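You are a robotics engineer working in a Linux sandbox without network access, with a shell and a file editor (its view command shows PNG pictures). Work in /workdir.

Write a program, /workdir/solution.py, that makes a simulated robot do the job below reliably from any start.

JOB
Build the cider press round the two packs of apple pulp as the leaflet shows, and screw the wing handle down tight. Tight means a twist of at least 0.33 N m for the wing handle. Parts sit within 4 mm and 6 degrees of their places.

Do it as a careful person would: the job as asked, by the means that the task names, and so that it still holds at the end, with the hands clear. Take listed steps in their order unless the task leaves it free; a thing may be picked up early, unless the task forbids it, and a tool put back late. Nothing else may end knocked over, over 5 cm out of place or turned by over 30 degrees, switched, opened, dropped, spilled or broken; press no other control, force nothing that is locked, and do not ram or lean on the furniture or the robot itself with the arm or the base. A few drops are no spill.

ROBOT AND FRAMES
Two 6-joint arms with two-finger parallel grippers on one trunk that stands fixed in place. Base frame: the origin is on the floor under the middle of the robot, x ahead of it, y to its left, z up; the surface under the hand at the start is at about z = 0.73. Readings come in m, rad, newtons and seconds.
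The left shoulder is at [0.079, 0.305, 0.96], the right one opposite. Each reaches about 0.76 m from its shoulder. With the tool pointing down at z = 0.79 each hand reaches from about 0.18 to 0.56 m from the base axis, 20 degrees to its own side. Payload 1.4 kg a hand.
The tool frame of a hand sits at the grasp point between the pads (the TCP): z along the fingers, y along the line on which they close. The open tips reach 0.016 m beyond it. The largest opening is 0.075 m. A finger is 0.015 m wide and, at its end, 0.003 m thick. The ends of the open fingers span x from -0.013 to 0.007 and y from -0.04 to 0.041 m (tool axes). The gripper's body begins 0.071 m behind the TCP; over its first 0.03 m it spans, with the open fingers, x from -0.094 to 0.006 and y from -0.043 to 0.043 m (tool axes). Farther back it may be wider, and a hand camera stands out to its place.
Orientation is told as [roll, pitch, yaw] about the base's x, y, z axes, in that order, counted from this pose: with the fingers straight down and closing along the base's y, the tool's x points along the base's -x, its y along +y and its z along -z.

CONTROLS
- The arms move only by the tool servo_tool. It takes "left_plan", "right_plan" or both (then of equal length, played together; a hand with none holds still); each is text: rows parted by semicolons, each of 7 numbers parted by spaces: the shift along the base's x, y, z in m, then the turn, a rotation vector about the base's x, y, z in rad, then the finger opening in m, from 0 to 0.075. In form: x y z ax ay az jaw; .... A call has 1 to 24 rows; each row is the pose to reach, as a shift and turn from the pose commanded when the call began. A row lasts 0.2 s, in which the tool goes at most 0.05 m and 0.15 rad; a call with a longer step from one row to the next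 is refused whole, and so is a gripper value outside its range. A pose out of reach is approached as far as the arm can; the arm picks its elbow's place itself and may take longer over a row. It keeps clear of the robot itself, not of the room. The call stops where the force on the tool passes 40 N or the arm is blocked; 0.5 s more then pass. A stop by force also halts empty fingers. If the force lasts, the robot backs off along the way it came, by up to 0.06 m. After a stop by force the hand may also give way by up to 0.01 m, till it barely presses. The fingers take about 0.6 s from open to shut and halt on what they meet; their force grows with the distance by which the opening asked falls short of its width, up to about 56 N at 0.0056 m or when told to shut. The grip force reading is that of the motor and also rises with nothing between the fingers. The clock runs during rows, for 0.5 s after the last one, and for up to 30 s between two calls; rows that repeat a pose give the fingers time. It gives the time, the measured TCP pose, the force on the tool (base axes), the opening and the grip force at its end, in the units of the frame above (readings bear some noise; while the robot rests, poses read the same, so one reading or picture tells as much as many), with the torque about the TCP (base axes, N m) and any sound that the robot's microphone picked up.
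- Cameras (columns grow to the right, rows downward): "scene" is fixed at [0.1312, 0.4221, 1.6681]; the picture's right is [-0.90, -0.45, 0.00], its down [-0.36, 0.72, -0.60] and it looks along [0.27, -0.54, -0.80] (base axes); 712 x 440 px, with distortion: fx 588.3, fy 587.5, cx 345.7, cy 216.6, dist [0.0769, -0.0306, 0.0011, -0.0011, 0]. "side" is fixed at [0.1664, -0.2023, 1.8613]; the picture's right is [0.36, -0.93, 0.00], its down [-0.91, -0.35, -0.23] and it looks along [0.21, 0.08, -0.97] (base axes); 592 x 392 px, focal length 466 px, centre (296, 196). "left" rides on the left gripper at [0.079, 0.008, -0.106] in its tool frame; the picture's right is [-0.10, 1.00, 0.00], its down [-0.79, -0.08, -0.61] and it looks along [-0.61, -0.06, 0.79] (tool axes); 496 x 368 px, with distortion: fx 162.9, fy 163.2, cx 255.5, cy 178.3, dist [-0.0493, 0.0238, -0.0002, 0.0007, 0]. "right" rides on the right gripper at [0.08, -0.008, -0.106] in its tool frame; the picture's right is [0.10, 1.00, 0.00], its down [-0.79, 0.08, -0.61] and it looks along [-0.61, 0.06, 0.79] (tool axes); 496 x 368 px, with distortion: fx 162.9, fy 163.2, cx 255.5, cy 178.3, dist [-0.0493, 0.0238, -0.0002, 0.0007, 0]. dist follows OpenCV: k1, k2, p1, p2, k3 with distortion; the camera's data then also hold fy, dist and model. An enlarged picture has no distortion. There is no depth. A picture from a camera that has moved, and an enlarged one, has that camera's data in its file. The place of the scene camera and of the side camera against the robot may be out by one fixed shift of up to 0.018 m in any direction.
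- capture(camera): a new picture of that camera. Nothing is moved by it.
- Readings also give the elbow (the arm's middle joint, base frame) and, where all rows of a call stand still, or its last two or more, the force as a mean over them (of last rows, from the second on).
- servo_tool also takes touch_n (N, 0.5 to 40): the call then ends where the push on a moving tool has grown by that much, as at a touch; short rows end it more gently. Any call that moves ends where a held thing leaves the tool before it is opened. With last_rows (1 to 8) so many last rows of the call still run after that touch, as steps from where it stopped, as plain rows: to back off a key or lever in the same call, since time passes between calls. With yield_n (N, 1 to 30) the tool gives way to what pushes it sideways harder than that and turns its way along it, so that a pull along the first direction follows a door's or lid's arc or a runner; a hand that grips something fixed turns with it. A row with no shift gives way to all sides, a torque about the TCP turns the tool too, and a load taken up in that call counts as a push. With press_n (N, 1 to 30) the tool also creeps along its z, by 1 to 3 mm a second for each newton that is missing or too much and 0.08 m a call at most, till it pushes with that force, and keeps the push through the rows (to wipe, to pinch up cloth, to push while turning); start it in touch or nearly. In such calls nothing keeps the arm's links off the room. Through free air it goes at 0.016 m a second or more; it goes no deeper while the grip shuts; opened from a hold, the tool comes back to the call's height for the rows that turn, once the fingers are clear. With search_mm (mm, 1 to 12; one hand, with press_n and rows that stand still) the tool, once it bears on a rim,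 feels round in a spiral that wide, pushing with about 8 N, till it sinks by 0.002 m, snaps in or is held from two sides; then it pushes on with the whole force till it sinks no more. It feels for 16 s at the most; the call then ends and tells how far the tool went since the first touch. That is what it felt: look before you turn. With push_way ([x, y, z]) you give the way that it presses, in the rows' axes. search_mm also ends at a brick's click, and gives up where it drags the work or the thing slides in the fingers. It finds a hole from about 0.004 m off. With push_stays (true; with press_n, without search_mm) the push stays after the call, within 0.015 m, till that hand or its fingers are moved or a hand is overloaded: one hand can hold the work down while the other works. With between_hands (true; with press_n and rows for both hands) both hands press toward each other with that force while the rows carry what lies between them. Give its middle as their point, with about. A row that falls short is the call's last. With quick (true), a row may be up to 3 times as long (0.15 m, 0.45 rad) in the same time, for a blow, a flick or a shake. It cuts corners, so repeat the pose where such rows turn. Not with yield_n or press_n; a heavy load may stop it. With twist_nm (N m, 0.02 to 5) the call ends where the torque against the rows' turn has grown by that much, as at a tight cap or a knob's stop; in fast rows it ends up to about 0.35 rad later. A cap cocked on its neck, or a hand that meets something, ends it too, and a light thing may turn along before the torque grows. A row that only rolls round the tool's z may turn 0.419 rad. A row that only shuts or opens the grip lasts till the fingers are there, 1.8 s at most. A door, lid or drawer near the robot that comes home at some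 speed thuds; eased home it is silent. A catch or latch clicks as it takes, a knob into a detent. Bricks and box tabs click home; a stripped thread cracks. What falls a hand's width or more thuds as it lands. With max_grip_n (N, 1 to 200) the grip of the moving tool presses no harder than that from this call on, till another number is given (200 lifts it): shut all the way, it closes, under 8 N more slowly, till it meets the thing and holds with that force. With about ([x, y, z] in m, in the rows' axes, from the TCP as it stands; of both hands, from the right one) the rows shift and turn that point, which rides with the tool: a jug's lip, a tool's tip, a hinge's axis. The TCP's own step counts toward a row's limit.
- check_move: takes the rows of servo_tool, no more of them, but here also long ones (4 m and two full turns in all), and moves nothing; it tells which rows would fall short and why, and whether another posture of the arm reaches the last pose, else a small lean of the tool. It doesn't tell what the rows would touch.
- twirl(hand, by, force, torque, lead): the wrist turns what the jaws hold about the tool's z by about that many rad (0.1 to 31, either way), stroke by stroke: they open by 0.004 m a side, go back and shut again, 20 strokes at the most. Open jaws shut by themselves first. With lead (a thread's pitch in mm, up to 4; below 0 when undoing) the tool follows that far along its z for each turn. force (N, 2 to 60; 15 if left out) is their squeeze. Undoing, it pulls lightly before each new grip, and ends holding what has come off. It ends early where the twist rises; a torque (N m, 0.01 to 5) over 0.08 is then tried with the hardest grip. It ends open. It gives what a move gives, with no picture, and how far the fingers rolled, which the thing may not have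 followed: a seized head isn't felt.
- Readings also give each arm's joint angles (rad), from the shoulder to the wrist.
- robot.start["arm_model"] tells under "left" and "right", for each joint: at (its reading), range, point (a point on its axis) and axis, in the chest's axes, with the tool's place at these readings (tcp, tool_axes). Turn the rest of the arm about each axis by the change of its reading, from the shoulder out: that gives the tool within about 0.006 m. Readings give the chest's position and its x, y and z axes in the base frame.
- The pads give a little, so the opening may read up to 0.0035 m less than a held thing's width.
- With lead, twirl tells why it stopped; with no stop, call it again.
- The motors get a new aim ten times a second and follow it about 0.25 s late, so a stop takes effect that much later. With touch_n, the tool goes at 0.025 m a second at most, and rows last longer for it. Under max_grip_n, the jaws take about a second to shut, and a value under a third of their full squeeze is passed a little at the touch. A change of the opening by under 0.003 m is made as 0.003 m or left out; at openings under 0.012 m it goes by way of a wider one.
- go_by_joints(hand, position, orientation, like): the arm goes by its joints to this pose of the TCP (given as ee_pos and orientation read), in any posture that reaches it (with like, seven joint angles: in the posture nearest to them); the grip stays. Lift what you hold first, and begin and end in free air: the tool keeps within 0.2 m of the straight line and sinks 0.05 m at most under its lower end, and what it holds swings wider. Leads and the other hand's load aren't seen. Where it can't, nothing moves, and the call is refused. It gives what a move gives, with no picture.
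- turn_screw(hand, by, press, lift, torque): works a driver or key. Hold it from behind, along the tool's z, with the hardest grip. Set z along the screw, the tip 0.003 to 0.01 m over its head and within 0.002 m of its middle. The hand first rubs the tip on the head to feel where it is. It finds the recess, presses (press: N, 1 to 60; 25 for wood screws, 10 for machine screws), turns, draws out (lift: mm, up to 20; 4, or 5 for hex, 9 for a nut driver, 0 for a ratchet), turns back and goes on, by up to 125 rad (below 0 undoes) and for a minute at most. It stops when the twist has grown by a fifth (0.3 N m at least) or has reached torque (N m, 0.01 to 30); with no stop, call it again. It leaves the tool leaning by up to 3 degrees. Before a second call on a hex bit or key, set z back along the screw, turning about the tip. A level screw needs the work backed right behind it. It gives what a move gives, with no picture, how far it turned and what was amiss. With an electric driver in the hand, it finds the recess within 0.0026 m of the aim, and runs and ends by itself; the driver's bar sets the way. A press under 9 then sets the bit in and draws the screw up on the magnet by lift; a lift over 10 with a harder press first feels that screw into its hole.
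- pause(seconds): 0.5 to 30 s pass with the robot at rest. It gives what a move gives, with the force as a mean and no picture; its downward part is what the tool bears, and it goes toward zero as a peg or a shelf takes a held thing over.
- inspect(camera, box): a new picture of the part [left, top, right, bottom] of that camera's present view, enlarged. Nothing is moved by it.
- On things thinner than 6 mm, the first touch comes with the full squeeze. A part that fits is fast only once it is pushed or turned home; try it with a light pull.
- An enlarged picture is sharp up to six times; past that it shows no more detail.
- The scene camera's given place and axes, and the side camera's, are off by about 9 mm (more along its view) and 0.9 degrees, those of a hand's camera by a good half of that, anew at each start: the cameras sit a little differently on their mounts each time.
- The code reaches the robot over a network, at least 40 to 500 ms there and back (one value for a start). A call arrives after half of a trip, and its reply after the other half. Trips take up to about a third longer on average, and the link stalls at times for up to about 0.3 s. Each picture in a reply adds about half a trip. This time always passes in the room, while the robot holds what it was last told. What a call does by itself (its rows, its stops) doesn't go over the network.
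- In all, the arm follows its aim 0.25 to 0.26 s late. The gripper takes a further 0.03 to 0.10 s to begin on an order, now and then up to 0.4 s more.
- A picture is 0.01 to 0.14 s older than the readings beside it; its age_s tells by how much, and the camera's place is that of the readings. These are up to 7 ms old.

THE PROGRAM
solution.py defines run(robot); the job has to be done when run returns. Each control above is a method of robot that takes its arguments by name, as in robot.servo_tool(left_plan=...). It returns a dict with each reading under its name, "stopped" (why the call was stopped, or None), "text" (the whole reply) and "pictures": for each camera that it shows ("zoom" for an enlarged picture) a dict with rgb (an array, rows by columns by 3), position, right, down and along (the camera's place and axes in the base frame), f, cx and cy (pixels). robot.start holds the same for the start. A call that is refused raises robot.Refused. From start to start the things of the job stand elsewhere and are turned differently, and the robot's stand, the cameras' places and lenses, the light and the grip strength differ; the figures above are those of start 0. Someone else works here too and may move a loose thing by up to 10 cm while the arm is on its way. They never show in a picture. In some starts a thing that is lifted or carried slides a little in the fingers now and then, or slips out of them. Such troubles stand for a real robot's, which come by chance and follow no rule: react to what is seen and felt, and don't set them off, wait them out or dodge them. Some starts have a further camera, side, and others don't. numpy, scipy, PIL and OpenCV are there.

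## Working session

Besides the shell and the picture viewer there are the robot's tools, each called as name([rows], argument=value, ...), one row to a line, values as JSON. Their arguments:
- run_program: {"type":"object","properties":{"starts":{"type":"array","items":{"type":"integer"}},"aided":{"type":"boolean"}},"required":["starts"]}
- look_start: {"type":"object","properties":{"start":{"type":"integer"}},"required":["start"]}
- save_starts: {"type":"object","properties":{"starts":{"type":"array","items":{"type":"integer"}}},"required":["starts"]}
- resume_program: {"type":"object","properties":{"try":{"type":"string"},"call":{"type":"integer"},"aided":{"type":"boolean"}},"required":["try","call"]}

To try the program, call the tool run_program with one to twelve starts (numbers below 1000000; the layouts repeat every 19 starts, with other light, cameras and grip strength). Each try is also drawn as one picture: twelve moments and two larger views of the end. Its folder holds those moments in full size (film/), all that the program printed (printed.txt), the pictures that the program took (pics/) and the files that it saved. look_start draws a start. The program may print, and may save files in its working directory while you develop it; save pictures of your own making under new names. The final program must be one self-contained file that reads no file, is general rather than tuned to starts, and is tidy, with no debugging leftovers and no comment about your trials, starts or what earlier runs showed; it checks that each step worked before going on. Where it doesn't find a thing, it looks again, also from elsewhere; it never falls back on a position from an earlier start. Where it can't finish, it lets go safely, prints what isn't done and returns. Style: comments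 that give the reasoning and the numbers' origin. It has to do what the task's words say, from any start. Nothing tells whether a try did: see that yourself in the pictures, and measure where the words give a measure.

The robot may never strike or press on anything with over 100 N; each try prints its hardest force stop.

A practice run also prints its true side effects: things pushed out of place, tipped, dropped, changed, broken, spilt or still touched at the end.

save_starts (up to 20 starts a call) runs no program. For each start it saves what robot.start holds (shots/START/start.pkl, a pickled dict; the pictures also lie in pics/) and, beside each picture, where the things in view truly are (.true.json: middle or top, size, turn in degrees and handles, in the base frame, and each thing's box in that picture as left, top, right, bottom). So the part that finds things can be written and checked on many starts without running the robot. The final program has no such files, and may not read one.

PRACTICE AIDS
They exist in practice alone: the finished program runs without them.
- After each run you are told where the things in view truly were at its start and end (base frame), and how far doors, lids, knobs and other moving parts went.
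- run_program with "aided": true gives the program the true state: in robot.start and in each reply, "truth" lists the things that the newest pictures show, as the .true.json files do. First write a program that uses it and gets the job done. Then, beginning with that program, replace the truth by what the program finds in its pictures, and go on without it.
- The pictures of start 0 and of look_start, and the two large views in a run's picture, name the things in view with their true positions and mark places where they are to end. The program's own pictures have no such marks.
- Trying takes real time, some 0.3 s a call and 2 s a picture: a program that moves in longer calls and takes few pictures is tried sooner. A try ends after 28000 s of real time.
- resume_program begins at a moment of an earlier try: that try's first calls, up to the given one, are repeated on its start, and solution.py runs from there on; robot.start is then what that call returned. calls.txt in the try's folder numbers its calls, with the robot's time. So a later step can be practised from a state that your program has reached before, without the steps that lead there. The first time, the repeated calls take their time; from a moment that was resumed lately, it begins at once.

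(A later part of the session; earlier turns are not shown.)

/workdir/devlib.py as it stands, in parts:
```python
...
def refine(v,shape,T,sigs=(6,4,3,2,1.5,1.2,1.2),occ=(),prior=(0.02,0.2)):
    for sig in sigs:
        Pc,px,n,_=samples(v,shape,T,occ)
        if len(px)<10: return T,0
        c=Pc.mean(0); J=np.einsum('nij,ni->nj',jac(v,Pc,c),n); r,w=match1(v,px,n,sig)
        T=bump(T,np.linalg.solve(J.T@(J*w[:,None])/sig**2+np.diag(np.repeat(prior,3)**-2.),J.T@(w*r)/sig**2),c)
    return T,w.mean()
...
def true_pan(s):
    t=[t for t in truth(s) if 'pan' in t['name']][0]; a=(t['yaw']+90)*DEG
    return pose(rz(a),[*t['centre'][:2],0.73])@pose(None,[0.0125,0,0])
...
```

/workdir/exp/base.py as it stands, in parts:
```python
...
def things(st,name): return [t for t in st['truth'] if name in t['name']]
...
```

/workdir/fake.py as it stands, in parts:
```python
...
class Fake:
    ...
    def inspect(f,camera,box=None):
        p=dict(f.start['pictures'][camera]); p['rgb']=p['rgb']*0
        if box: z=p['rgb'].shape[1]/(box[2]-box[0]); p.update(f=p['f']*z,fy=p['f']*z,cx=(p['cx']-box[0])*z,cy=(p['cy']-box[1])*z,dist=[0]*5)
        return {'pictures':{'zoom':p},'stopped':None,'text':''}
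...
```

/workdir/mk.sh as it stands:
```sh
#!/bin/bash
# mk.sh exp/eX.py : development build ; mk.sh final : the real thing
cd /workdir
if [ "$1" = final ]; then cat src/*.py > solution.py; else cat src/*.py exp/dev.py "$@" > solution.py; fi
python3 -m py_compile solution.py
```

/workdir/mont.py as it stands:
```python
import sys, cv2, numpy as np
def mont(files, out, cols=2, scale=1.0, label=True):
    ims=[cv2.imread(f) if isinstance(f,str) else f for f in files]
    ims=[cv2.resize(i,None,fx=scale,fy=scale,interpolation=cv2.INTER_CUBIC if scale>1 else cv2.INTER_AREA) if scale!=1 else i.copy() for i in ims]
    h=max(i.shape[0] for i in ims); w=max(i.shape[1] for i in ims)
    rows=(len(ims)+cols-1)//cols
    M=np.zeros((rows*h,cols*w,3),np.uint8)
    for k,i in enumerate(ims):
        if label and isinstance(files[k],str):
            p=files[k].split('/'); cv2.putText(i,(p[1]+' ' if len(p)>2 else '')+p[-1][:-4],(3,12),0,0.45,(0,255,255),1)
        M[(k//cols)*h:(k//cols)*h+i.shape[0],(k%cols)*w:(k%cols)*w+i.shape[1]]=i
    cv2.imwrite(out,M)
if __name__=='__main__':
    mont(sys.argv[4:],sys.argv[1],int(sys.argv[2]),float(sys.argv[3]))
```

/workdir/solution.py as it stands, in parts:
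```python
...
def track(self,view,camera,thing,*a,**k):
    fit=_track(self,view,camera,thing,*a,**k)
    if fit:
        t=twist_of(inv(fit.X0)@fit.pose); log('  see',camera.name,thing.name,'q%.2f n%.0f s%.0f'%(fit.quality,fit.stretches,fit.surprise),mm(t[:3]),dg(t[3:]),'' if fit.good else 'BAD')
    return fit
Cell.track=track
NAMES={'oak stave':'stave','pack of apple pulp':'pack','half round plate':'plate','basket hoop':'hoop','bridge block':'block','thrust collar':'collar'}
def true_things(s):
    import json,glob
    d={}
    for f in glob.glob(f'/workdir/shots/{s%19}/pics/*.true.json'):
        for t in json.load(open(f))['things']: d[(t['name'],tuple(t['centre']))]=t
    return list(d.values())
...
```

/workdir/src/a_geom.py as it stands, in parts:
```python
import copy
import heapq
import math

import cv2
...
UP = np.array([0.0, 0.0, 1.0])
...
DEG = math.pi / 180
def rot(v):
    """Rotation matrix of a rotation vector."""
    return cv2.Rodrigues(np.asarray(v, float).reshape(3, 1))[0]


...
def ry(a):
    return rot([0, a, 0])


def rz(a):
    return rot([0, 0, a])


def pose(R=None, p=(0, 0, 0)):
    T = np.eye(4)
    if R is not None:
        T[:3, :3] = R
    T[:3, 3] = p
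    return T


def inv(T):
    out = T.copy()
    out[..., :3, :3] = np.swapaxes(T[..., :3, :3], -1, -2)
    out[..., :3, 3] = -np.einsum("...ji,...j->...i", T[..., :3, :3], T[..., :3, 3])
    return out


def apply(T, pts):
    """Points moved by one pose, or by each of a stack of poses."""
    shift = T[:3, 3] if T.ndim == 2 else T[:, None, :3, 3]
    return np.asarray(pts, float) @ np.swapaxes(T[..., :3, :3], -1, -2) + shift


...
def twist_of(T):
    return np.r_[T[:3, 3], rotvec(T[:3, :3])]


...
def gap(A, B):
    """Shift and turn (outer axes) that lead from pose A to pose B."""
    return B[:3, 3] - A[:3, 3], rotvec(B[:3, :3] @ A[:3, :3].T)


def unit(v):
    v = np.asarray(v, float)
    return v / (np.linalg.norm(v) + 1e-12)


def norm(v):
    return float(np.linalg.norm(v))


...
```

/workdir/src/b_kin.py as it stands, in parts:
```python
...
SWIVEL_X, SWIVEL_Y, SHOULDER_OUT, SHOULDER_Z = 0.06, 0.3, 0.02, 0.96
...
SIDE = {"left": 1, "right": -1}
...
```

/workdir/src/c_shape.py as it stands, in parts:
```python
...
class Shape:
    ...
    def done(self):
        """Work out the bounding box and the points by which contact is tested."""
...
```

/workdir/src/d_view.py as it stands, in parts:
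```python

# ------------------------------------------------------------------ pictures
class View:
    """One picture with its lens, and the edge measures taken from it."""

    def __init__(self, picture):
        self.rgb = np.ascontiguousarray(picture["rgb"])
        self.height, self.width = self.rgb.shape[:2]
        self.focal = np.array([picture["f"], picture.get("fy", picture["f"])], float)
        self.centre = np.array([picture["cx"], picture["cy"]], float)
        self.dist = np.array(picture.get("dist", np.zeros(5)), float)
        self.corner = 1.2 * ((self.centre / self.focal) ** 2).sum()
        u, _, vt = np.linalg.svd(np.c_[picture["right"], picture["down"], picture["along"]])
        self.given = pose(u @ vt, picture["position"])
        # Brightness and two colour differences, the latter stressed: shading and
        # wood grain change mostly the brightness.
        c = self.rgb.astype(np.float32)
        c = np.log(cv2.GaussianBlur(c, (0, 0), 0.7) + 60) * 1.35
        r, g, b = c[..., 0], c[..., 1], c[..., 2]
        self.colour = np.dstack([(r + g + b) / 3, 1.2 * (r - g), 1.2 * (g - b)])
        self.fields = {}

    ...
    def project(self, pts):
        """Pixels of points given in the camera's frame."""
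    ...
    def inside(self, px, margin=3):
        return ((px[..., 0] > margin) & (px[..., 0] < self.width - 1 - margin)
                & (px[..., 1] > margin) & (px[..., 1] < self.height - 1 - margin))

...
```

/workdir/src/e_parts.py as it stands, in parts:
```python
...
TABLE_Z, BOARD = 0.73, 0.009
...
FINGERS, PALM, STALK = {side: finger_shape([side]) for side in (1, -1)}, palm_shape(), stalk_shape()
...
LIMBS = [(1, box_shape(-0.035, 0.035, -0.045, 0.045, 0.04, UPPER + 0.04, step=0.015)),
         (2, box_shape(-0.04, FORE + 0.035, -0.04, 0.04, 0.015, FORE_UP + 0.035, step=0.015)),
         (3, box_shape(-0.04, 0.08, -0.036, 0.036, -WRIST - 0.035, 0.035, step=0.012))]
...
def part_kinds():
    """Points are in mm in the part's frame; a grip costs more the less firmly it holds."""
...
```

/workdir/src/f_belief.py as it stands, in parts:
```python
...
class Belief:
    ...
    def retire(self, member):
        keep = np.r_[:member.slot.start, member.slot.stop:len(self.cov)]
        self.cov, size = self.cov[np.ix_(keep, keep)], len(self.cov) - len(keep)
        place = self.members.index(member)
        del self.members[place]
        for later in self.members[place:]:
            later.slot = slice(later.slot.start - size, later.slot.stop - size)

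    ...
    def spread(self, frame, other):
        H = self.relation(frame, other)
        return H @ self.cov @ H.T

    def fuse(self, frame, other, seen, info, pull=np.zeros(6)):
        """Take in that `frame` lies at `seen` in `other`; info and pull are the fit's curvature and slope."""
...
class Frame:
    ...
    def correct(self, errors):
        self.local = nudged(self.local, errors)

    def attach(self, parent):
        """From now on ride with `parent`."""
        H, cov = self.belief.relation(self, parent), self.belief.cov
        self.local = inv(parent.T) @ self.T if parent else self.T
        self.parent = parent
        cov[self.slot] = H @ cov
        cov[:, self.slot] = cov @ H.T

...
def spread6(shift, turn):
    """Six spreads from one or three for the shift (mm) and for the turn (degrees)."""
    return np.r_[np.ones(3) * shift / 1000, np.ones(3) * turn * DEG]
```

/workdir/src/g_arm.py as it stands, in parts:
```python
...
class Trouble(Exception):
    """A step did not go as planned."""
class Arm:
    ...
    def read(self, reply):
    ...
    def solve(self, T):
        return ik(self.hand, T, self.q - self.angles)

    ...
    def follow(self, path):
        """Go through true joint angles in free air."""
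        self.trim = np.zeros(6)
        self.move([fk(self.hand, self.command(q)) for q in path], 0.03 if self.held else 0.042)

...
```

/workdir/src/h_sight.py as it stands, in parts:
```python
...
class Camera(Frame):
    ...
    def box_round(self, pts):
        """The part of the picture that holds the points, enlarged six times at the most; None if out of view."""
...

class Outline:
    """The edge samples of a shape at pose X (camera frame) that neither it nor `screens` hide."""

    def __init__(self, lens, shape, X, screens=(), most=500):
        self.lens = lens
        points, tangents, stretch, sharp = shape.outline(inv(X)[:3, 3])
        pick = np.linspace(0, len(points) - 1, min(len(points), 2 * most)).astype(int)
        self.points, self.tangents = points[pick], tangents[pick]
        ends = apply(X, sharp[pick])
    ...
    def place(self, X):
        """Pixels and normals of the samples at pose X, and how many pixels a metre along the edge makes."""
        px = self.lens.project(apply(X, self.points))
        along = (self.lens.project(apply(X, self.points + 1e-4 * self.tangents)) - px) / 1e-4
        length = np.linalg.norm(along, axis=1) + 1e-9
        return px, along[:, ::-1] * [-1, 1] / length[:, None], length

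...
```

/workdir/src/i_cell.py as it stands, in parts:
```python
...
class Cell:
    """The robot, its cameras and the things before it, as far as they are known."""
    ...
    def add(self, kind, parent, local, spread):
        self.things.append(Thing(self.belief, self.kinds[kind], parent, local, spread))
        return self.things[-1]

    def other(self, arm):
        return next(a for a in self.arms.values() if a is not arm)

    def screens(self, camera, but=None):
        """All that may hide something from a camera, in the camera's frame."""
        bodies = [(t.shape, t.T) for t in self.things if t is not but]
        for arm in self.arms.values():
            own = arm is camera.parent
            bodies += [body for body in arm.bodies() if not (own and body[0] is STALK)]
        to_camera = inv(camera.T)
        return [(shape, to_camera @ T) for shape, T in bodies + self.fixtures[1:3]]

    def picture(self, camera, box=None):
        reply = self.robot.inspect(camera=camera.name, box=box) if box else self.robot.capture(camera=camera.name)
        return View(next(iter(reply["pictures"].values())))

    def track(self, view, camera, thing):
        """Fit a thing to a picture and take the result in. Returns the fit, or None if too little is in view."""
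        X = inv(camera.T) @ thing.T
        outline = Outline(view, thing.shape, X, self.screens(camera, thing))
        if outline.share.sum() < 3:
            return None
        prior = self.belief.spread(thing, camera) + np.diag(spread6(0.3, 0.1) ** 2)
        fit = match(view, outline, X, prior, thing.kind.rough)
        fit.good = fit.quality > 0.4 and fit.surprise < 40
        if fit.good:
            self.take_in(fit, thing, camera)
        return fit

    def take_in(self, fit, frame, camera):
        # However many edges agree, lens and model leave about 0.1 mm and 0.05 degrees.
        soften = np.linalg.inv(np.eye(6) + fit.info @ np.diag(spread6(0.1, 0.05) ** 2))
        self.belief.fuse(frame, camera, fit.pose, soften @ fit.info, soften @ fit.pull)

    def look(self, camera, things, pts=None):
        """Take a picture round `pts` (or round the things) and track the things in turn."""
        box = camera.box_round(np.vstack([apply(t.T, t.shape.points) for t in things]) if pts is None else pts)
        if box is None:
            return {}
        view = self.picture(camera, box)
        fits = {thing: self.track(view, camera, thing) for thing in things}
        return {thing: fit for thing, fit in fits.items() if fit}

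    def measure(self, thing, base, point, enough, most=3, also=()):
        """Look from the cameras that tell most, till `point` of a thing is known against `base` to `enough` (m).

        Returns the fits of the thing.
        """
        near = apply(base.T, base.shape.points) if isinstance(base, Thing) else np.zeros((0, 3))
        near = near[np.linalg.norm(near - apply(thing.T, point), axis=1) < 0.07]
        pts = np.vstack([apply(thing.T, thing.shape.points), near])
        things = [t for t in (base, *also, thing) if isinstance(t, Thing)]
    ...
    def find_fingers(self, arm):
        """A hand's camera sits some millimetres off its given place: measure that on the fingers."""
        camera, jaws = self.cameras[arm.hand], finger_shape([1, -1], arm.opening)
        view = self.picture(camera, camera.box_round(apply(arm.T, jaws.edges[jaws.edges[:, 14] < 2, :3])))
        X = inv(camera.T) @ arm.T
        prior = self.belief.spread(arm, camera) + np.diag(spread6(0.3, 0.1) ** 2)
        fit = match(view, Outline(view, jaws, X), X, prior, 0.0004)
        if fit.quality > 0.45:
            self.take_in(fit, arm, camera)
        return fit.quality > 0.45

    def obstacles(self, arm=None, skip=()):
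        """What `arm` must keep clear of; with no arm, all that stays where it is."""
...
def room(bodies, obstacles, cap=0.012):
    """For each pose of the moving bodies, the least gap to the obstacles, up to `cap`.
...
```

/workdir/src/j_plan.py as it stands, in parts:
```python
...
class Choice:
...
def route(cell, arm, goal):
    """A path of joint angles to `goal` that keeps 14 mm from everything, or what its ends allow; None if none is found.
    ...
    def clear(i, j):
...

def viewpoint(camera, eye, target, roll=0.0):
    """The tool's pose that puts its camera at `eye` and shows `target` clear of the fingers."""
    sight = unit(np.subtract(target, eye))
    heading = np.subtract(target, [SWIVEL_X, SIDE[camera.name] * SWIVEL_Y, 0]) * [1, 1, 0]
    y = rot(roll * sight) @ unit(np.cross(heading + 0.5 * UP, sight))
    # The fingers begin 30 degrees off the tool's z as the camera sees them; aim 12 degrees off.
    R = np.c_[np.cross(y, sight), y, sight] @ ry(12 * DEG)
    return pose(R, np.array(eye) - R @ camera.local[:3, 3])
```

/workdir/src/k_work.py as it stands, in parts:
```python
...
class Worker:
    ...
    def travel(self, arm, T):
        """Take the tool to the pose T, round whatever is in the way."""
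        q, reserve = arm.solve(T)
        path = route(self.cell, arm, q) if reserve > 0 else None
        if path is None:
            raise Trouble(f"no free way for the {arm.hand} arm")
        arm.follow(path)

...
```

```bash
cd /workdir; python3 - <<'E'
p='src/i_cell.py'; s=open(p).read()
a=s.index('    def screens(self'); b=s.index('    def take_in')
s=s[:a]+'''    def screens(self, camera, but=None):
        """All that may hide something from a camera or in a shot, in its frame."""
        bodies = [(t.shape, t.T) for t in self.things if t is not but and not isinstance(t.parent, Arm)]
        bodies += camera.robot_then if isinstance(camera, Shot) else self.robot_before(camera)
        to_camera = inv(camera.T)
        return [(shape, to_camera @ T) for shape, T, *owner in bodies + self.fixtures[1:3] if owner != [but]]

    def robot_before(self, camera):
        """The arms and what they hold, but for the camera's own housing."""
        bodies = [(arm.held.shape, arm.held.T, arm.held) for arm in self.arms.values() if arm.held]
        for arm in self.arms.values():
            bodies += [body for body in arm.bodies() if not (arm is camera.parent and body[0] is STALK)]
        return bodies

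    def shoot(self, camera, pts=None):
        """Take a picture, enlarged round the points if there are any; None if they are out of view."""
        if pts is None:
            reply = self.robot.capture(camera=camera.name)
        elif box := camera.box_round(pts):
            reply = self.robot.inspect(camera=camera.name, box=box)
        else:
            return None
        return Shot(camera, next(iter(reply["pictures"].values())), self.robot_before(camera))

    def try_fit(self, shot, thing):
        """Fit a thing to a shot; None if too little of it would be in view."""
        X = inv(shot.T) @ thing.T
        outline = Outline(shot.view, thing.shape, X, self.screens(shot, thing))
        if outline.share.sum() < 3:
            return None
        prior = self.belief.spread(thing, shot) + np.diag(spread6(0.3, 0.1) ** 2)
        fit = match(shot.view, outline, X, prior, thing.kind.rough)
        fit.good = fit.quality > 0.4 and fit.surprise < 40
        return fit

    def track(self, shot, thing):
        """Fit a thing to a shot, and take the result in if it is good."""
        fit = self.try_fit(shot, thing)
        if fit and fit.good:
            self.take_in(fit, thing, shot)
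        return fit

'''+s[b:]
a=s.index('        box = camera.box_round(np.vstack([apply(t.T'); b=s.index('    def measure')
s=s[:a]+'''        shot = self.shoot(camera, np.vstack([apply(t.T, t.shape.points) for t in things]) if pts is None else pts)
        if shot is None:
            return {}
        fits = {thing: self.track(shot, thing) for thing in things}
        self.belief.retire(shot)
        return {thing: fit for thing, fit in fits.items() if fit}

'''+s[b:]
a=s.index('        view = self.picture(camera, camera.box_round(apply(arm.T'); b=s.index('        if fit.quality > 0.45')
s=s[:a]+'''        shot = self.shoot(camera, apply(arm.T, jaws.edges[jaws.edges[:, 14] < 2, :3]))
        self.belief.retire(shot)
        X = inv(camera.T) @ arm.T
        prior = self.belief.spread(arm, camera) + np.diag(spread6(0.3, 0.1) ** 2)
        fit = match(shot.view, Outline(shot.view, jaws, X), X, prior, 0.0004)
'''+s[b:]
open(p,'w').write(s)
p='src/h_sight.py'; s=open(p).read()
s=s.replace('''class Outline:''','''class Shot(Frame):
    """A picture with the place that its camera had, which later findings still refine."""

    def __init__(self, camera, picture, robot_then):
        super().__init__(camera.belief, camera, np.eye(4), np.zeros(6))
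        self.attach(None)
        self.name, self.view, self.robot_then = camera.name, View(picture), robot_then


class Outline:''')
open(p,'w').write(s)
E
git init -q . 2>/dev/null; printf 'runs/\nshots/\npics/\nstart0/\n__pycache__/\n' > .gitignore; git add -A >/dev/null 2>&1; git -c user.name=a -c user.email=a@b commit -qm wip; 
cat > src/k_find.py <<'E'
# ------------------------------------------------------------ finding things
def level_grid(low, high, step):
    """Points [row, column, 2] of a level plane; rows run along x and columns along y."""
    return np.stack(np.meshgrid(*(np.arange(a, b, step) for a, b in zip(low, high)), indexing="ij"), -1)


def laid_flat(shot, image, grid, z):
    """What `image` (of the shot's size) shows at each point of a level plane, and where that is in view."""
    pts = apply(inv(shot.T), np.dstack([grid, np.full(grid.shape[:2], z)]))
    px = shot.view.project(pts)
    seen = shot.view.inside(px) & (pts[..., 2] > 0.05)
    return cv2.remap(image, px.astype(np.float32), None, cv2.INTER_LINEAR, borderMode=cv2.BORDER_REPLICATE), seen


def redness(rgb):
    """1 for the red paint, 0 for oak and all else."""
    c = rgb.astype(np.float32)
    return np.clip(((c[..., 0] - c[..., 1:].max(-1)) / (c[..., 0] + 20) - 0.42) / 0.12, 0, 1)


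class Scout:
    """Finds the pan and the parts, and finds them again when they have been moved."""

    def __init__(self, cell):
        self.cell = cell

    def park(self, arm):
        """Out of the way and high, with the camera on the pan."""
        target = self.cell.pan.T[:3, 3] + 0.08 * UP if self.cell.pan else [0.5, 0, 0.8]
        travel(self.cell, arm, viewpoint(self.cell.cameras[arm.hand], [0.21, 0.44 * SIDE[arm.hand], 1.12], target))

    def find_pan(self):
        """The pan is the red disc on which the cameras agree; its spout and rib tell its turn."""
        cell, step, height = self.cell, 0.005, 0.04
        grid = level_grid((0.15, -0.7), (0.95, 0.7), step)
        r = np.linalg.norm(level_grid((-0.17, -0.17), (0.171, 0.171), step), axis=2)
        disc, ring = r < 0.095, (r > 0.135) & (r < 0.17)
        kernel = (disc / disc.sum() - ring / ring.sum()).astype(np.float32)
        shots, maps = [cell.shoot(camera) for camera in cell.cameras.values()], []
        for shot in shots:
            red, seen = laid_flat(shot, redness(shot.view.rgb), grid, TABLE_Z + height)
            maps.append(cv2.filter2D(red * seen, -1, kernel))
        spot = grid.reshape(-1, 2)[cv2.GaussianBlur(sum(maps), (0, 0), 4).argmax()]
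        pan = cell.add("pan", None, pose(None, [*spot, TABLE_Z]), spread6([40, 40, 0.5], [0.05, 0.05, 6]))
        near, cameras = np.linalg.norm(grid - spot, axis=2) < 0.07, []
        for shot, score in zip(shots, maps):
            if (score * near).max() > 0.55:
                # Each camera's own peak tells in which direction it sees the pan, to about 8 mm.
                peak = np.r_[grid.reshape(-1, 2)[(score * near).argmax()], TABLE_Z]
                ray = unit(peak - shot.T[:3, 3])
                info = block_diag(np.eye(3) - np.outer(ray, ray), np.zeros((3, 3))) / 0.008 ** 2
                cell.belief.fuse(pan, shot, inv(shot.T) @ pose(None, peak), info)
                cameras.append(cell.cameras[shot.name])
            cell.belief.retire(shot)
        shots = [cell.shoot(camera, 1.15 * pan.shape.points + pan.T[:3, 3]) for camera in cameras]

        def merit(T):
            pan.local = T
            return sum(fit.merit for shot in shots if (fit := cell.try_fit(shot, pan)))

        # The slots repeat every 45 degrees.
        for turns in ((-15, 0, 15), range(0, 360, 45)):
            pan.local = max([pan.local @ pose(rz(a * DEG)) for a in turns], key=merit)
        fits = [cell.track(shot, pan) for shot in shots]
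        for shot in shots:
            cell.belief.retire(shot)
        if any(fit and fit.quality > 0.5 for fit in fits):
            cell.pan = pan
        else:
            cell.forget(pan)
        return cell.pan is not None

    def vantage(self, arm, target, back, aside, up, roll=0.0):
        """Take the camera to a place counted from `target` as the arm faces it; says whether that could be done."""
        camera = self.cell.cameras[arm.hand]
        ahead = unit((target - [SWIVEL_X, SIDE[arm.hand] * SWIVEL_Y, 0]) * [1, 1, 0])
        for more in np.arange(0, 0.3, 0.03):
            T = viewpoint(camera, target - (back + more) * ahead + aside * np.cross(UP, ahead) + up * UP, target, roll)
            q, reserve = arm.solve(T)
            if reserve > 0.2 and room(arm.bodies(q[None], np.array([arm.opening])), self.cell.obstacles(arm), 0.03) >= 0.03:
                travel(self.cell, arm, T)
                return True
        return False

    def survey(self):
        """Shots of the table on both sides of the pan, each with the pan as a mark for where its camera was."""
        cell, shots = self.cell, []
        middle = cell.pan.T[:3, 3]
        patch = np.array([[x, y, z] for x in (-0.25, 0.17) for y in (-0.2, 0.2) for z in (0, 0.06)])
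        sides = {hand: middle + [0, 0.31 * side, 0] for hand, side in SIDE.items()}
        for camera in cell.cameras.values():
            if camera.parent is None:
                shots += [cell.shoot(camera, side + patch) for side in sides.values()]
        for hand, arm in cell.arms.items():
            camera, inward = cell.cameras[hand], -SIDE[hand]
            for back, aside, up, roll in ((0.14, -0.17, 0.38, -0.5), (0.24, 0, 0.36, 0), (0.12, 0.17, 0.38, 0.5)):
                if self.vantage(arm, (2 * sides[hand] + middle) / 3, back, inward * aside, up, inward * roll):
                    cell.look(camera, [cell.pan])
                    shots.append(cell.shoot(camera, sides[hand] + patch))
            # Two postures like those of the work at the pan complete the arm's calibration.
            for back, aside, up, roll in ((0.2, 0.05, 0.3, -0.7), (0.28, 0, 0.22, 0.4)):
                if self.vantage(arm, middle + 0.06 * UP, back, inward * aside, up, inward * roll):
                    cell.look(camera, [cell.pan])
            self.park(arm)
        return [shot for shot in shots if shot]


E
python3 - <<'E'
p='/workdir/src/i_cell.py'; s=open(p).read()
s=s.replace('''    def other(self, arm):''','''    def forget(self, thing):
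        self.things.remove(thing)
        self.belief.retire(thing)

    def other(self, arm):''')
open(p,'w').write(s)
p='/workdir/src/j_plan.py'; s=open(p).read()
s=s.replace('''def viewpoint(''','''def travel(cell, arm, T):
    """Take the tool to the pose T, round whatever is in the way."""
    q, reserve = arm.solve(T)
    path = route(cell, arm, q) if reserve > 0 else None
    if path is None:
        raise Trouble(f"no free way for the {arm.hand} arm")
    arm.follow(path)


def viewpoint(''')
open(p,'w').write(s)
E
mv src/k_work.py /tmp/old_work.py
cat > exp/dev.py <<'E'
import pickle, os, time, sys, traceback, io
np.set_printoptions(precision=4,suppress=True,linewidth=200)
_LOG=open('log.txt','w')
def log(*a):
    print('%3d'%REC.n,*a,file=_LOG,flush=True)
def mm(v): return np.round(np.asarray(v)*1000,1)
def dg(v): return np.round(np.asarray(v)/DEG,2)
class Rec:
    def __init__(s,robot):
        s.r=robot; s.start=robot.start; s.Refused=robot.Refused; s.n=0; s.f=open('rec.pkl','wb'); s.dump('start',{},robot.start); s.last=robot.start; s.truth=robot.start.get('truth')
    def dump(s,name,k,r):
        r=dict(r); r['pictures']={c:{**p,'rgb':cv2.imencode('.png',p['rgb'])[1]} for c,p in r.get('pictures',{}).items()}
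        pickle.dump((name,k,r),s.f); s.f.flush()
    def __getattr__(s,name):
        def f(**k):
            r=getattr(s.r,name)(**k); s.n+=1; s.dump(name,k,r); s.truth=r.get('truth',s.truth)
            extra=[l for l in r['text'].split('\n') if l and not l.startswith(('left','right','time_s','chest','picture'))]
            if name not in('capture','inspect'):
                s.last=r
                if r['stopped'] or extra: log('   >>',name,r['stopped'],extra)
            return r
        return f
# ---- checkpoints: the whole object graph, with code objects and shapes by name
def _named(cell_kinds):
    d={'cls:'+k:v for k,v in globals().items() if isinstance(v,type) and v.__module__==Rec.__module__}
    d.update({'PALM':PALM,'STALK':STALK,'F1':FINGERS[1],'F-1':FINGERS[-1],**{'L%d'%j:s for j,s in LIMBS}})
    for k,v in cell_kinds.items(): d['kind:'+k]=v; d['shape:'+k]=v.shape
    d['kinds']=cell_kinds; d['robot']=globals().get('REC'); return d
def _new(name): return object.__new__(globals()[name])
def save(name,obj,cell):
    ids={id(v):k for k,v in _named(cell.kinds).items() if v is not None}
    class P(pickle.Pickler):
        def persistent_id(s,o): return ids.get(id(o))
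        def reducer_override(s,o):
            if isinstance(o,View): return object.__new__,(View,),{**o.__dict__,'fields':{},'colour':None}
            if type(o).__module__==Rec.__module__ and not isinstance(o,type): return object.__new__,(type(o),),o.__dict__
            return NotImplemented
    with open(name,'wb') as f: P(f).dump(obj)
_KINDS=[]
def load(name):
    if not _KINDS: _KINDS.append(part_kinds())
    d=_named(_KINDS[0])
    class U(pickle.Unpickler):
        def persistent_load(s,k): return d[k]
    return U(open(name,'rb')).load()
View.__setstate__=lambda s,st: (s.__dict__.update(st), s.colour is None and s.__dict__.update(colour=colour_of(s.rgb)))[0]
# ---- overlays
_OV={}
def _flush():
    os.makedirs('ov',exist_ok=True)
    for n,im in list(_OV.items()):
        cv2.imwrite('ov/%04d.jpg'%n,im,[1,85])
    _OV.clear()
_shoot=Cell.shoot
def shoot(self,camera,pts=None):
    _flush(); s=_shoot(self,camera,pts)
    if s: s.n=REC.n; _canvas(s)
    return s
def _canvas(s):
    if s.n not in _OV:
        im=cv2.imread('ov/%04d.jpg'%s.n) if os.path.exists('ov/%04d.jpg'%s.n) else None
        if im is None:
            im=cv2.resize(s.view.rgb[:,:,::-1],None,fx=744/s.view.width,fy=744/s.view.width,interpolation=cv2.INTER_CUBIC); cv2.putText(im,'%d %s'%(s.n,s.name),(3,18),0,0.6,(0,255,255),2)
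        _OV[s.n]=im
    return _OV[s.n]
Cell.shoot=shoot
_match=match
def match(view,outline,X0,prior,rough):
    fit=_match(view,outline,X0,prior,rough); fit.X0=X0; fit.px=outline.place(fit.pose)[0]; return fit
_track=Cell.track
def track(self,shot,thing,*a,**k):
    fit=_track(self,shot,thing,*a,**k)
    if fit:
        t=twist_of(inv(fit.X0)@fit.pose); log('  see',shot.n,shot.name,thing.name,'q%.2f n%.0f s%.0f'%(fit.quality,fit.stretches,fit.surprise),mm(t[:3]),dg(t[3:]),'' if fit.good else 'BAD')
        im=_canvas(shot)
        for p in (fit.px+.5)*744/shot.view.width-.5: cv2.circle(im,(int(p[0]*16),int(p[1]*16)),10,(0,255,0) if fit.good else (255,0,255),-1,cv2.LINE_AA,4)
    return fit
Cell.track=track
NAMES={'oak stave':'stave','pack of apple pulp':'pack','half round plate':'plate','basket hoop':'hoop','bridge block':'block','thrust collar':'collar'}
def true_things(s):
    import json,glob
    d={}
    for f in glob.glob(f'/workdir/shots/{s%19}/pics/*.true.json'):
        for t in json.load(open(f))['things']: d[(t['name'],tuple(t['centre']))]=t
    return list(d.values())
def run(robot):
    global REC
    REC=Rec(robot); s=int(os.getcwd().split('start')[-1].split('_')[0])
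    try: main(REC,s)
    except Exception:
        log(traceback.format_exc()); print(traceback.format_exc()[-600:])
    _flush()
E
python3 - <<'E'
p='/workdir/src/d_view.py'; s=open(p).read()
a=s.index('        # Brightness and two colour'); b=s.index('        self.fields = {}')
s=s[:a]+'        self.colour = colour_of(self.rgb)\n'+s[b:]
s=s.replace('class View:','''def colour_of(rgb):
    """Brightness and two colour differences, the latter stressed: shading and wood grain change mostly the first."""
    c = np.log(cv2.GaussianBlur(rgb.astype(np.float32), (0, 0), 0.7) + 60) * 1.35
    r, g, b = c[..., 0], c[..., 1], c[..., 2]
    return np.dstack([(r + g + b) / 3, 1.2 * (r - g), 1.2 * (g - b)])


class View:''')
open(p,'w').write(s)
E
cat > exp/e6.py <<'E'
def main(robot,s):
    c=Cell(robot); sc=Scout(c)
    for arm in c.arms.values():
        arm.jaw=0.075; sc.park(arm); log('fingers',c.find_fingers(arm))
    ok=sc.find_pan(); log('pan',ok)
    if not ok:
        if 'fake' not in os.getcwd(): print('NO PAN'); return
        c.pan=c.add('pan',None,pose(None,[0.5,0.1,0.73]),spread6(1,1))
    shots=sc.survey(); t=[t for t in true_things(s) if 'pan' in t['name']][0]
    d=gap(pose(rz((t['yaw']+90)*DEG),[*t['centre'][:2],0.73])@pose(None,[0.0125,0,0]),c.pan.T); print('pan off',mm(d[0]),dg(d[1][2]),len(shots))
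    save('survey.pkl',(c,shots),c)
E
./mk.sh exp/e6.py && python3 fake.py 2 && tail -5 /tmp/fake_start2/log.txt
```

```text
 1626, in run
    try: main(REC,s)
         ~~~~^^^^^^^
  File "solution.py", line 1633, in main
    arm.jaw=0.075; sc.park(arm); log('fingers',c.find_fingers(arm))
                   ~~~~~~~^^^^^
  File "solution.py", line 1460, in park
    travel(self.cell, arm, viewpoint(self.cell.cameras[arm.hand], [0.21, 0.44 * SIDE[arm.hand], 1.12], target))
    ~~~~~~^^^^^^^^^^^^^^^^^^^^^^^^^^^^^^^^^^^^^^^^^^^^^^^^^^^^^^^^^^^^^^^^^^^^^^^^^^^^^^^^^^^^^^^^^^^^^^^^^^^^^
  File "solution.py", line 1417, in travel
    raise Trouble(f"no free way for the {arm.hand} arm")
Trouble: no free way for the left arm

1 s
    ~~~~~~^^^^^^^^^^^^^^^^^^^^^^^^^^^^^^^^^^^^^^^^^^^^^^^^^^^^^^^^^^^^^^^^^^^^^^^^^^^^^^^^^^^^^^^^^^^^^^^^^^^^^
  File "solution.py", line 1417, in travel
    raise Trouble(f"no free way for the {arm.hand} arm")
Trouble: no free way for the left arm
bash: git: command not found
```

```bash
cd /workdir; rm -f .gitignore; cat > /tmp/t1.py <<'E'
exec(open('/workdir/devlib.py').read())
class R: pass
r=R(); r.start=pickle.load(open('/workdir/shots/2/start.pkl','rb')); c=Cell(r); cam=c.cameras['left']; arm=c.arms['left']
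for eye in ([0.21,0.44,1.12],[0.25,0.44,1.12],[0.25,0.4,1.1],[0.25,0.35,1.12],[0.3,0.42,1.12],[0.25,0.35,1.05],[0.22,0.32,1.1]):
    out=[]
    for tg in ([0.5,0,0.8],[0.43,-0.27,0.81],[0.55,0.22,0.81],[0.42,0.22,0.81]):
        T=viewpoint(cam,eye,tg); q,res=arm.solve(T); out.append('%.2f'%res)
    T=viewpoint(cam,eye,[0.5,0,0.8]); print(eye,out,arm.solve(T)[0].round(2),T[:3,3].round(2))
E
python3 /tmp/t1.py
```

```text
[0.21, 0.44, 1.12] ['-0.26', '-0.68', '0.11', '-0.03'] [ 0.56 -0.06 -0.1   0.23 -0.82 -1.32] [0.29 0.33 1.11]
[0.25, 0.44, 1.12] ['-0.24', '-0.65', '0.12', '-0.05'] [ 0.47  0.08 -0.23  0.2  -0.81 -1.25] [0.32 0.33 1.1 ]
[0.25, 0.4, 1.1] ['0.04', '-0.39', '0.36', '0.17'] [ 0.33 -0.07  0.   -0.08 -0.8  -1.01] [0.33 0.29 1.08]
[0.25, 0.35, 1.12] ['0.20', '-0.12', '0.39', '0.20'] [ 0.1  -0.15  0.01 -0.23 -0.65 -0.69] [0.33 0.25 1.09]
[0.3, 0.42, 1.12] ['-0.19', '-0.59', '0.14', '-0.08'] [ 0.32  0.23 -0.39  0.15 -0.78 -1.1 ] [0.37 0.31 1.1 ]
[0.25, 0.35, 1.05] ['0.49', '0.08', '0.75', '0.54'] [ 0.15 -0.25  0.36 -0.53 -0.76 -0.7 ] [0.33 0.25 1.04]
[0.22, 0.32, 1.1] ['0.41', '0.16', '0.54', '0.38'] [-0.03 -0.35  0.26 -0.44 -0.55 -0.5 ] [0.31 0.22 1.08]
```

```bash
cd /workdir; python3 - <<'E'
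p='/workdir/src/j_plan.py'; s=open(p).read()
a=s.index('def viewpoint(')
s=s[:a]+'''def vantage(cell, arm, target, eye, roll=0.0):
    """Take a hand's camera as near to `eye` as it gets, with `target` in view. Says whether that could be done."""
    heading = unit((target - [SWIVEL_X, SIDE[arm.hand] * SWIVEL_Y, 0]) * [1, 1, 0])
    tools, costs = [], []
    for back, down, turn, aim in itertools.product((0, 0.04, -0.04, 0.08, 0.13, 0.19), (0, 0.04, 0.08),
                                                   (0, 0.35, -0.35, 0.7, -0.7), (12, 4)):
        place = eye - back * heading - down * UP
        sight = unit(target - place)
        y = rot((roll + turn) * sight) @ unit(np.cross(heading + 0.5 * UP, sight))
        # As the camera sees them, the fingers begin 30 degrees off the tool's z; `aim` keeps the target short of that.
        R = np.c_[np.cross(y, sight), y, sight] @ ry(aim * DEG)
        tools.append(pose(R, place - R @ cell.cameras[arm.hand].local[:3, 3]))
        costs.append(abs(back) + down + 0.1 * abs(turn) + 0.004 * (12 - aim))
    q, reserve = arm.solve(np.array(tools))
    for k in [k for k in np.argsort(costs) if reserve[k] > 0.15][:30]:
        if room(arm.bodies(q[k:k + 1], np.array([0.075])), cell.obstacles(arm), 0.03) >= 0.03:
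            travel(cell, arm, tools[k])
            return True
    return False


'''
open(p,'w').write(s)
p='/workdir/src/a_geom.py'; s=open(p).read()
s=s.replace('import heapq\n','import heapq\nimport itertools\n'); open(p,'w').write(s)
p='/workdir/src/k_find.py'; s=open(p).read()
a=s.index('    def park('); b=s.index('    def find_pan')
s=s[:a]+'''    def park(self, arm):
        """High and well to the side of the pan, with the camera on it."""
        target, side = self.cell.pan.T[:3, 3] + 0.08 * UP if self.cell.pan else np.array([0.5, 0, 0.8]), SIDE[arm.hand]
        vantage(self.cell, arm, target, np.array([0.23, side * max(0.36, side * target[1] + 0.32), 1.1]))

'''+s[b:]
a=s.index('    def vantage('); b=s.index('    def survey')
s=s[:a]+'''    def look_from(self, arm, target, back, inward, up, roll=0.0):
        """Bring the camera to a place counted from `target` as the arm faces it."""
        side = SIDE[arm.hand]
        ahead = unit((target - [SWIVEL_X, side * SWIVEL_Y, 0]) * [1, 1, 0])
        eye = target - back * ahead - side * inward * np.cross(UP, ahead) + up * UP
        return vantage(self.cell, arm, target, eye, side * roll)

'''+s[b:]
a=s.index('            camera, inward = cell'); b=s.index('            self.park(arm)\n        return [shot')
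s=s[:a]+'''            camera = cell.cameras[hand]
            for place in ((0.14, -0.16, 0.34, 0.3), (0.24, 0, 0.33, 0), (0.14, 0.16, 0.34, -0.3)):
                if self.look_from(arm, (3 * sides[hand] + middle) / 4, *place):
                    cell.look(camera, [cell.pan])
                    shots.append(cell.shoot(camera, sides[hand] + patch))
            # Two postures like those of the work at the pan complete the arm's calibration.
            for place in ((0.2, 0.05, 0.28, 0.7), (0.28, 0, 0.2, -0.5)):
                if self.look_from(arm, middle + 0.06 * UP, *place):
                    cell.look(camera, [cell.pan])
'''+s[b:]
open(p,'w').write(s)
E
cat >> /tmp/t1.py <<'E'
E
cat > /tmp/t1.py <<'E'
exec(open('/workdir/devlib.py').read())
class R: pass
import time
def travel(cell,arm,T):
    q,r=arm.solve(T); cam=cell.cameras[arm.hand]; E=T@cam.local; px=cam.lens.project(apply(inv(E),cell.pan.T[:3,3]+[0,0,.04]))
    print('   ',arm.hand[0],'eye',E[:3,3].round(2),'q',q.round(1),'pan px',px.round())
for s in (0,6,1):
    r=R(); r.start=pickle.load(open(f'/workdir/shots/{s}/start.pkl','rb')); c=Cell(r); c.pan=c.add('pan',None,true_pan(s),spread6(1,1)); c.look=lambda *a:0; c.shoot=lambda *a:0
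    for a in c.arms.values(): a.angles=np.array([SIDE[a.hand]*0.6,-0.3,0.2,-0.3,0,0]); a.correct(0)
    t=time.time(); print(s,c.pan.T[:2,3]); Scout(c).survey(); print(time.time()-t)
E
python3 /tmp/t1.py; ./mk.sh exp/e6.py && python3 fake.py 2 && tail -5 /tmp/fake_start2/log.txt
```

```text
0 [ 0.5314 -0.2267]
    l eye [0.5  0.22 1.07] q [-0.4  0.7 -0.7 -0.2 -0.4 -1.2] pan px [268. 149.]
    l eye [0.33 0.13 1.06] q [-0.6  0.4 -0.3 -0.5  0.   0. ] pan px [194. 154.]
    l eye [ 0.33 -0.06  1.03] q [-0.7  0.7 -0.6 -0.3  0.3  1.2] pan px [118.  51.]
    l eye [ 0.33 -0.08  1.07] q [-1.2  0.8 -0.6 -0.7  0.6 -1.1] pan px [253. 101.]
    l eye [ 0.34 -0.02  0.99] q [-0.7  0.6 -0.3 -1.1 -0.2  0.4] pan px [262.  91.]
    l eye [0.23 0.36 1.1 ] q [ 0.2 -0.4  0.2 -0.2 -0.9 -1.2] pan px [257.  90.]
    r eye [ 0.35 -0.57  1.07] q [-0.5  0.4 -0.3 -0.3  0.3  1.2] pan px [303. 170.]
    r eye [ 0.3  -0.38  1.06] q [-0.3  0.2  0.  -0.6 -0.  -0. ] pan px [371.  92.]
    r eye [ 0.45 -0.26  1.07] q [-0.1  0.5 -0.4 -0.3 -0.3 -1.2] pan px [ 320. -129.]
    r eye [ 0.33 -0.21  1.07] q [ 0.6  0.3 -0.1 -0.6 -0.4  0.3] pan px [256.  96.]
    r eye [ 0.25 -0.27  0.99] q [-0.1 -0.3  0.7 -1.2  0.3 -0.3] pan px [248.  91.]
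0.16818904876708984
6 [0.5475 0.2038]
    l eye [0.37 0.55 1.07] q [ 0.4  0.4 -0.3 -0.3 -0.3 -1.2] pan px [211. 171.]
    l eye [0.32 0.37 1.06] q [ 0.2  0.2 -0.  -0.6  0.   0. ] pan px [142.  97.]
    l eye [0.46 0.24 1.07] q [ 0.1  0.5 -0.5 -0.3  0.3  1.2] pan px [ 179. -119.]
    l eye [0.34 0.19 1.07] q [-0.6  0.4 -0.2 -0.5  0.4 -0.3] pan px [254.  96.]
    l eye [0.27 0.26 0.99] q [ 0.  -0.2  0.7 -1.2 -0.2  0.3] pan px [262.  91.]
    l eye [0.23 0.52 1.02] q [ 0.8 -0.   0.3 -0.2 -0.9 -1.7] pan px [256.  85.]
    r eye [ 0.5  -0.24  1.07] q [ 0.3  0.7 -0.8 -0.2  0.4  1.2] pan px [245. 150.]
    r eye [ 0.34 -0.15  1.06] q [ 0.5  0.4 -0.3 -0.5 -0.  -0. ] pan px [319. 152.]
    r eye [0.31 0.02 1.07] q [ 0.7  0.5 -0.5 -0.4 -0.3 -1.2] pan px [369.  53.]
    r eye [0.32 0.04 1.07] q [ 1.1  0.8 -0.9 -0.5 -0.4  0.4] pan px [257.  95.]
    r eye [0.35 0.   0.99] q [ 0.7  0.6 -0.3 -1.1  0.2 -0.4] pan px [248.  91.]
    r eye [ 0.23 -0.36  1.1 ] q [-0.2 -0.4  0.3 -0.3  0.9  1.1] pan px [253.  89.]
0.1688835620880127
1 [ 0.4343 -0.0048]
    l eye [0.33 0.41 1.07] q [ 0.2  0.3 -0.2 -0.2 -0.5 -0.8] pan px [197. 128.]
    l eye [0.2  0.27 1.06] q [-0.2 -0.3  0.4 -0.6  0.   0. ] pan px [170. 136.]
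    l eye [0.27 0.1  1.07] q [-0.6  0.3 -0.2 -0.2  0.5  0.8] pan px [123.  78.]
    l eye [0.25 0.08 1.07] q [-1.1  0.3 -0.1 -0.6  0.4 -0.3] pan px [254.  96.]
    l eye [0.22 0.17 0.99] q [-0.5 -0.2  0.7 -1.2 -0.3  0.3] pan px [262.  91.]
    l eye [0.23 0.36 1.1 ] q [ 0.1 -0.4  0.2 -0.2 -0.7 -1. ] pan px [258.  87.]
    r eye [ 0.32 -0.42  1.07] q [-0.2  0.3 -0.2 -0.2  0.5  0.8] pan px [315. 127.]
    r eye [ 0.2  -0.28  1.06] q [ 0.2 -0.3  0.4 -0.6 -0.  -0. ] pan px [342. 135.]
    r eye [ 0.27 -0.1   1.07] q [ 0.6  0.3 -0.2 -0.2 -0.5 -0.8] pan px [390.  74.]
    r eye [ 0.25 -0.09  1.07] q [ 1.1  0.3 -0.1 -0.6 -0.4  0.3] pan px [257.  96.]
    r eye [ 0.21 -0.18  0.99] q [ 0.4 -0.3  0.7 -1.2  0.3 -0.3] pan px [248.  91.]
    r eye [ 0.23 -0.36  1.1 ] q [-0.2 -0.2  0.1 -0.2  0.9  0.8] pan px [251.  57.]
0.1719193458557129
pan off [ -8.5 233.1   0. ] 5.0 10
, in main
    save('survey.pkl',(c,shots),c)
    ~~~~^^^^^^^^^^^^^^^^^^^^^^^^^^
  File "solution.py", line 1582, in save
    with open(name,'wb') as f: P(f).dump(obj)
                               ~~~~~~~~~^^^^^
  File "solution.py", line 1580, in reducer_override
    if type(o).__module__==Rec.__module__ and not isinstance(o,type): return object.__new__,(type(o),),o.__dict__
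                                                                                                       ^^^^^^^^^^
AttributeError: 'builtin_function_or_method' object has no attribute '__dict__'. Did you mean: '__dir__'?

3 s
  File "solution.py", line 1580, in reducer_override
    if type(o).__module__==Rec.__module__ and not isinstance(o,type): return object.__new__,(type(o),),o.__dict__
                                                                                                       ^^^^^^^^^^
AttributeError: 'builtin_function_or_method' object has no attribute '__dict__'. Did you mean: '__dir__'?
```

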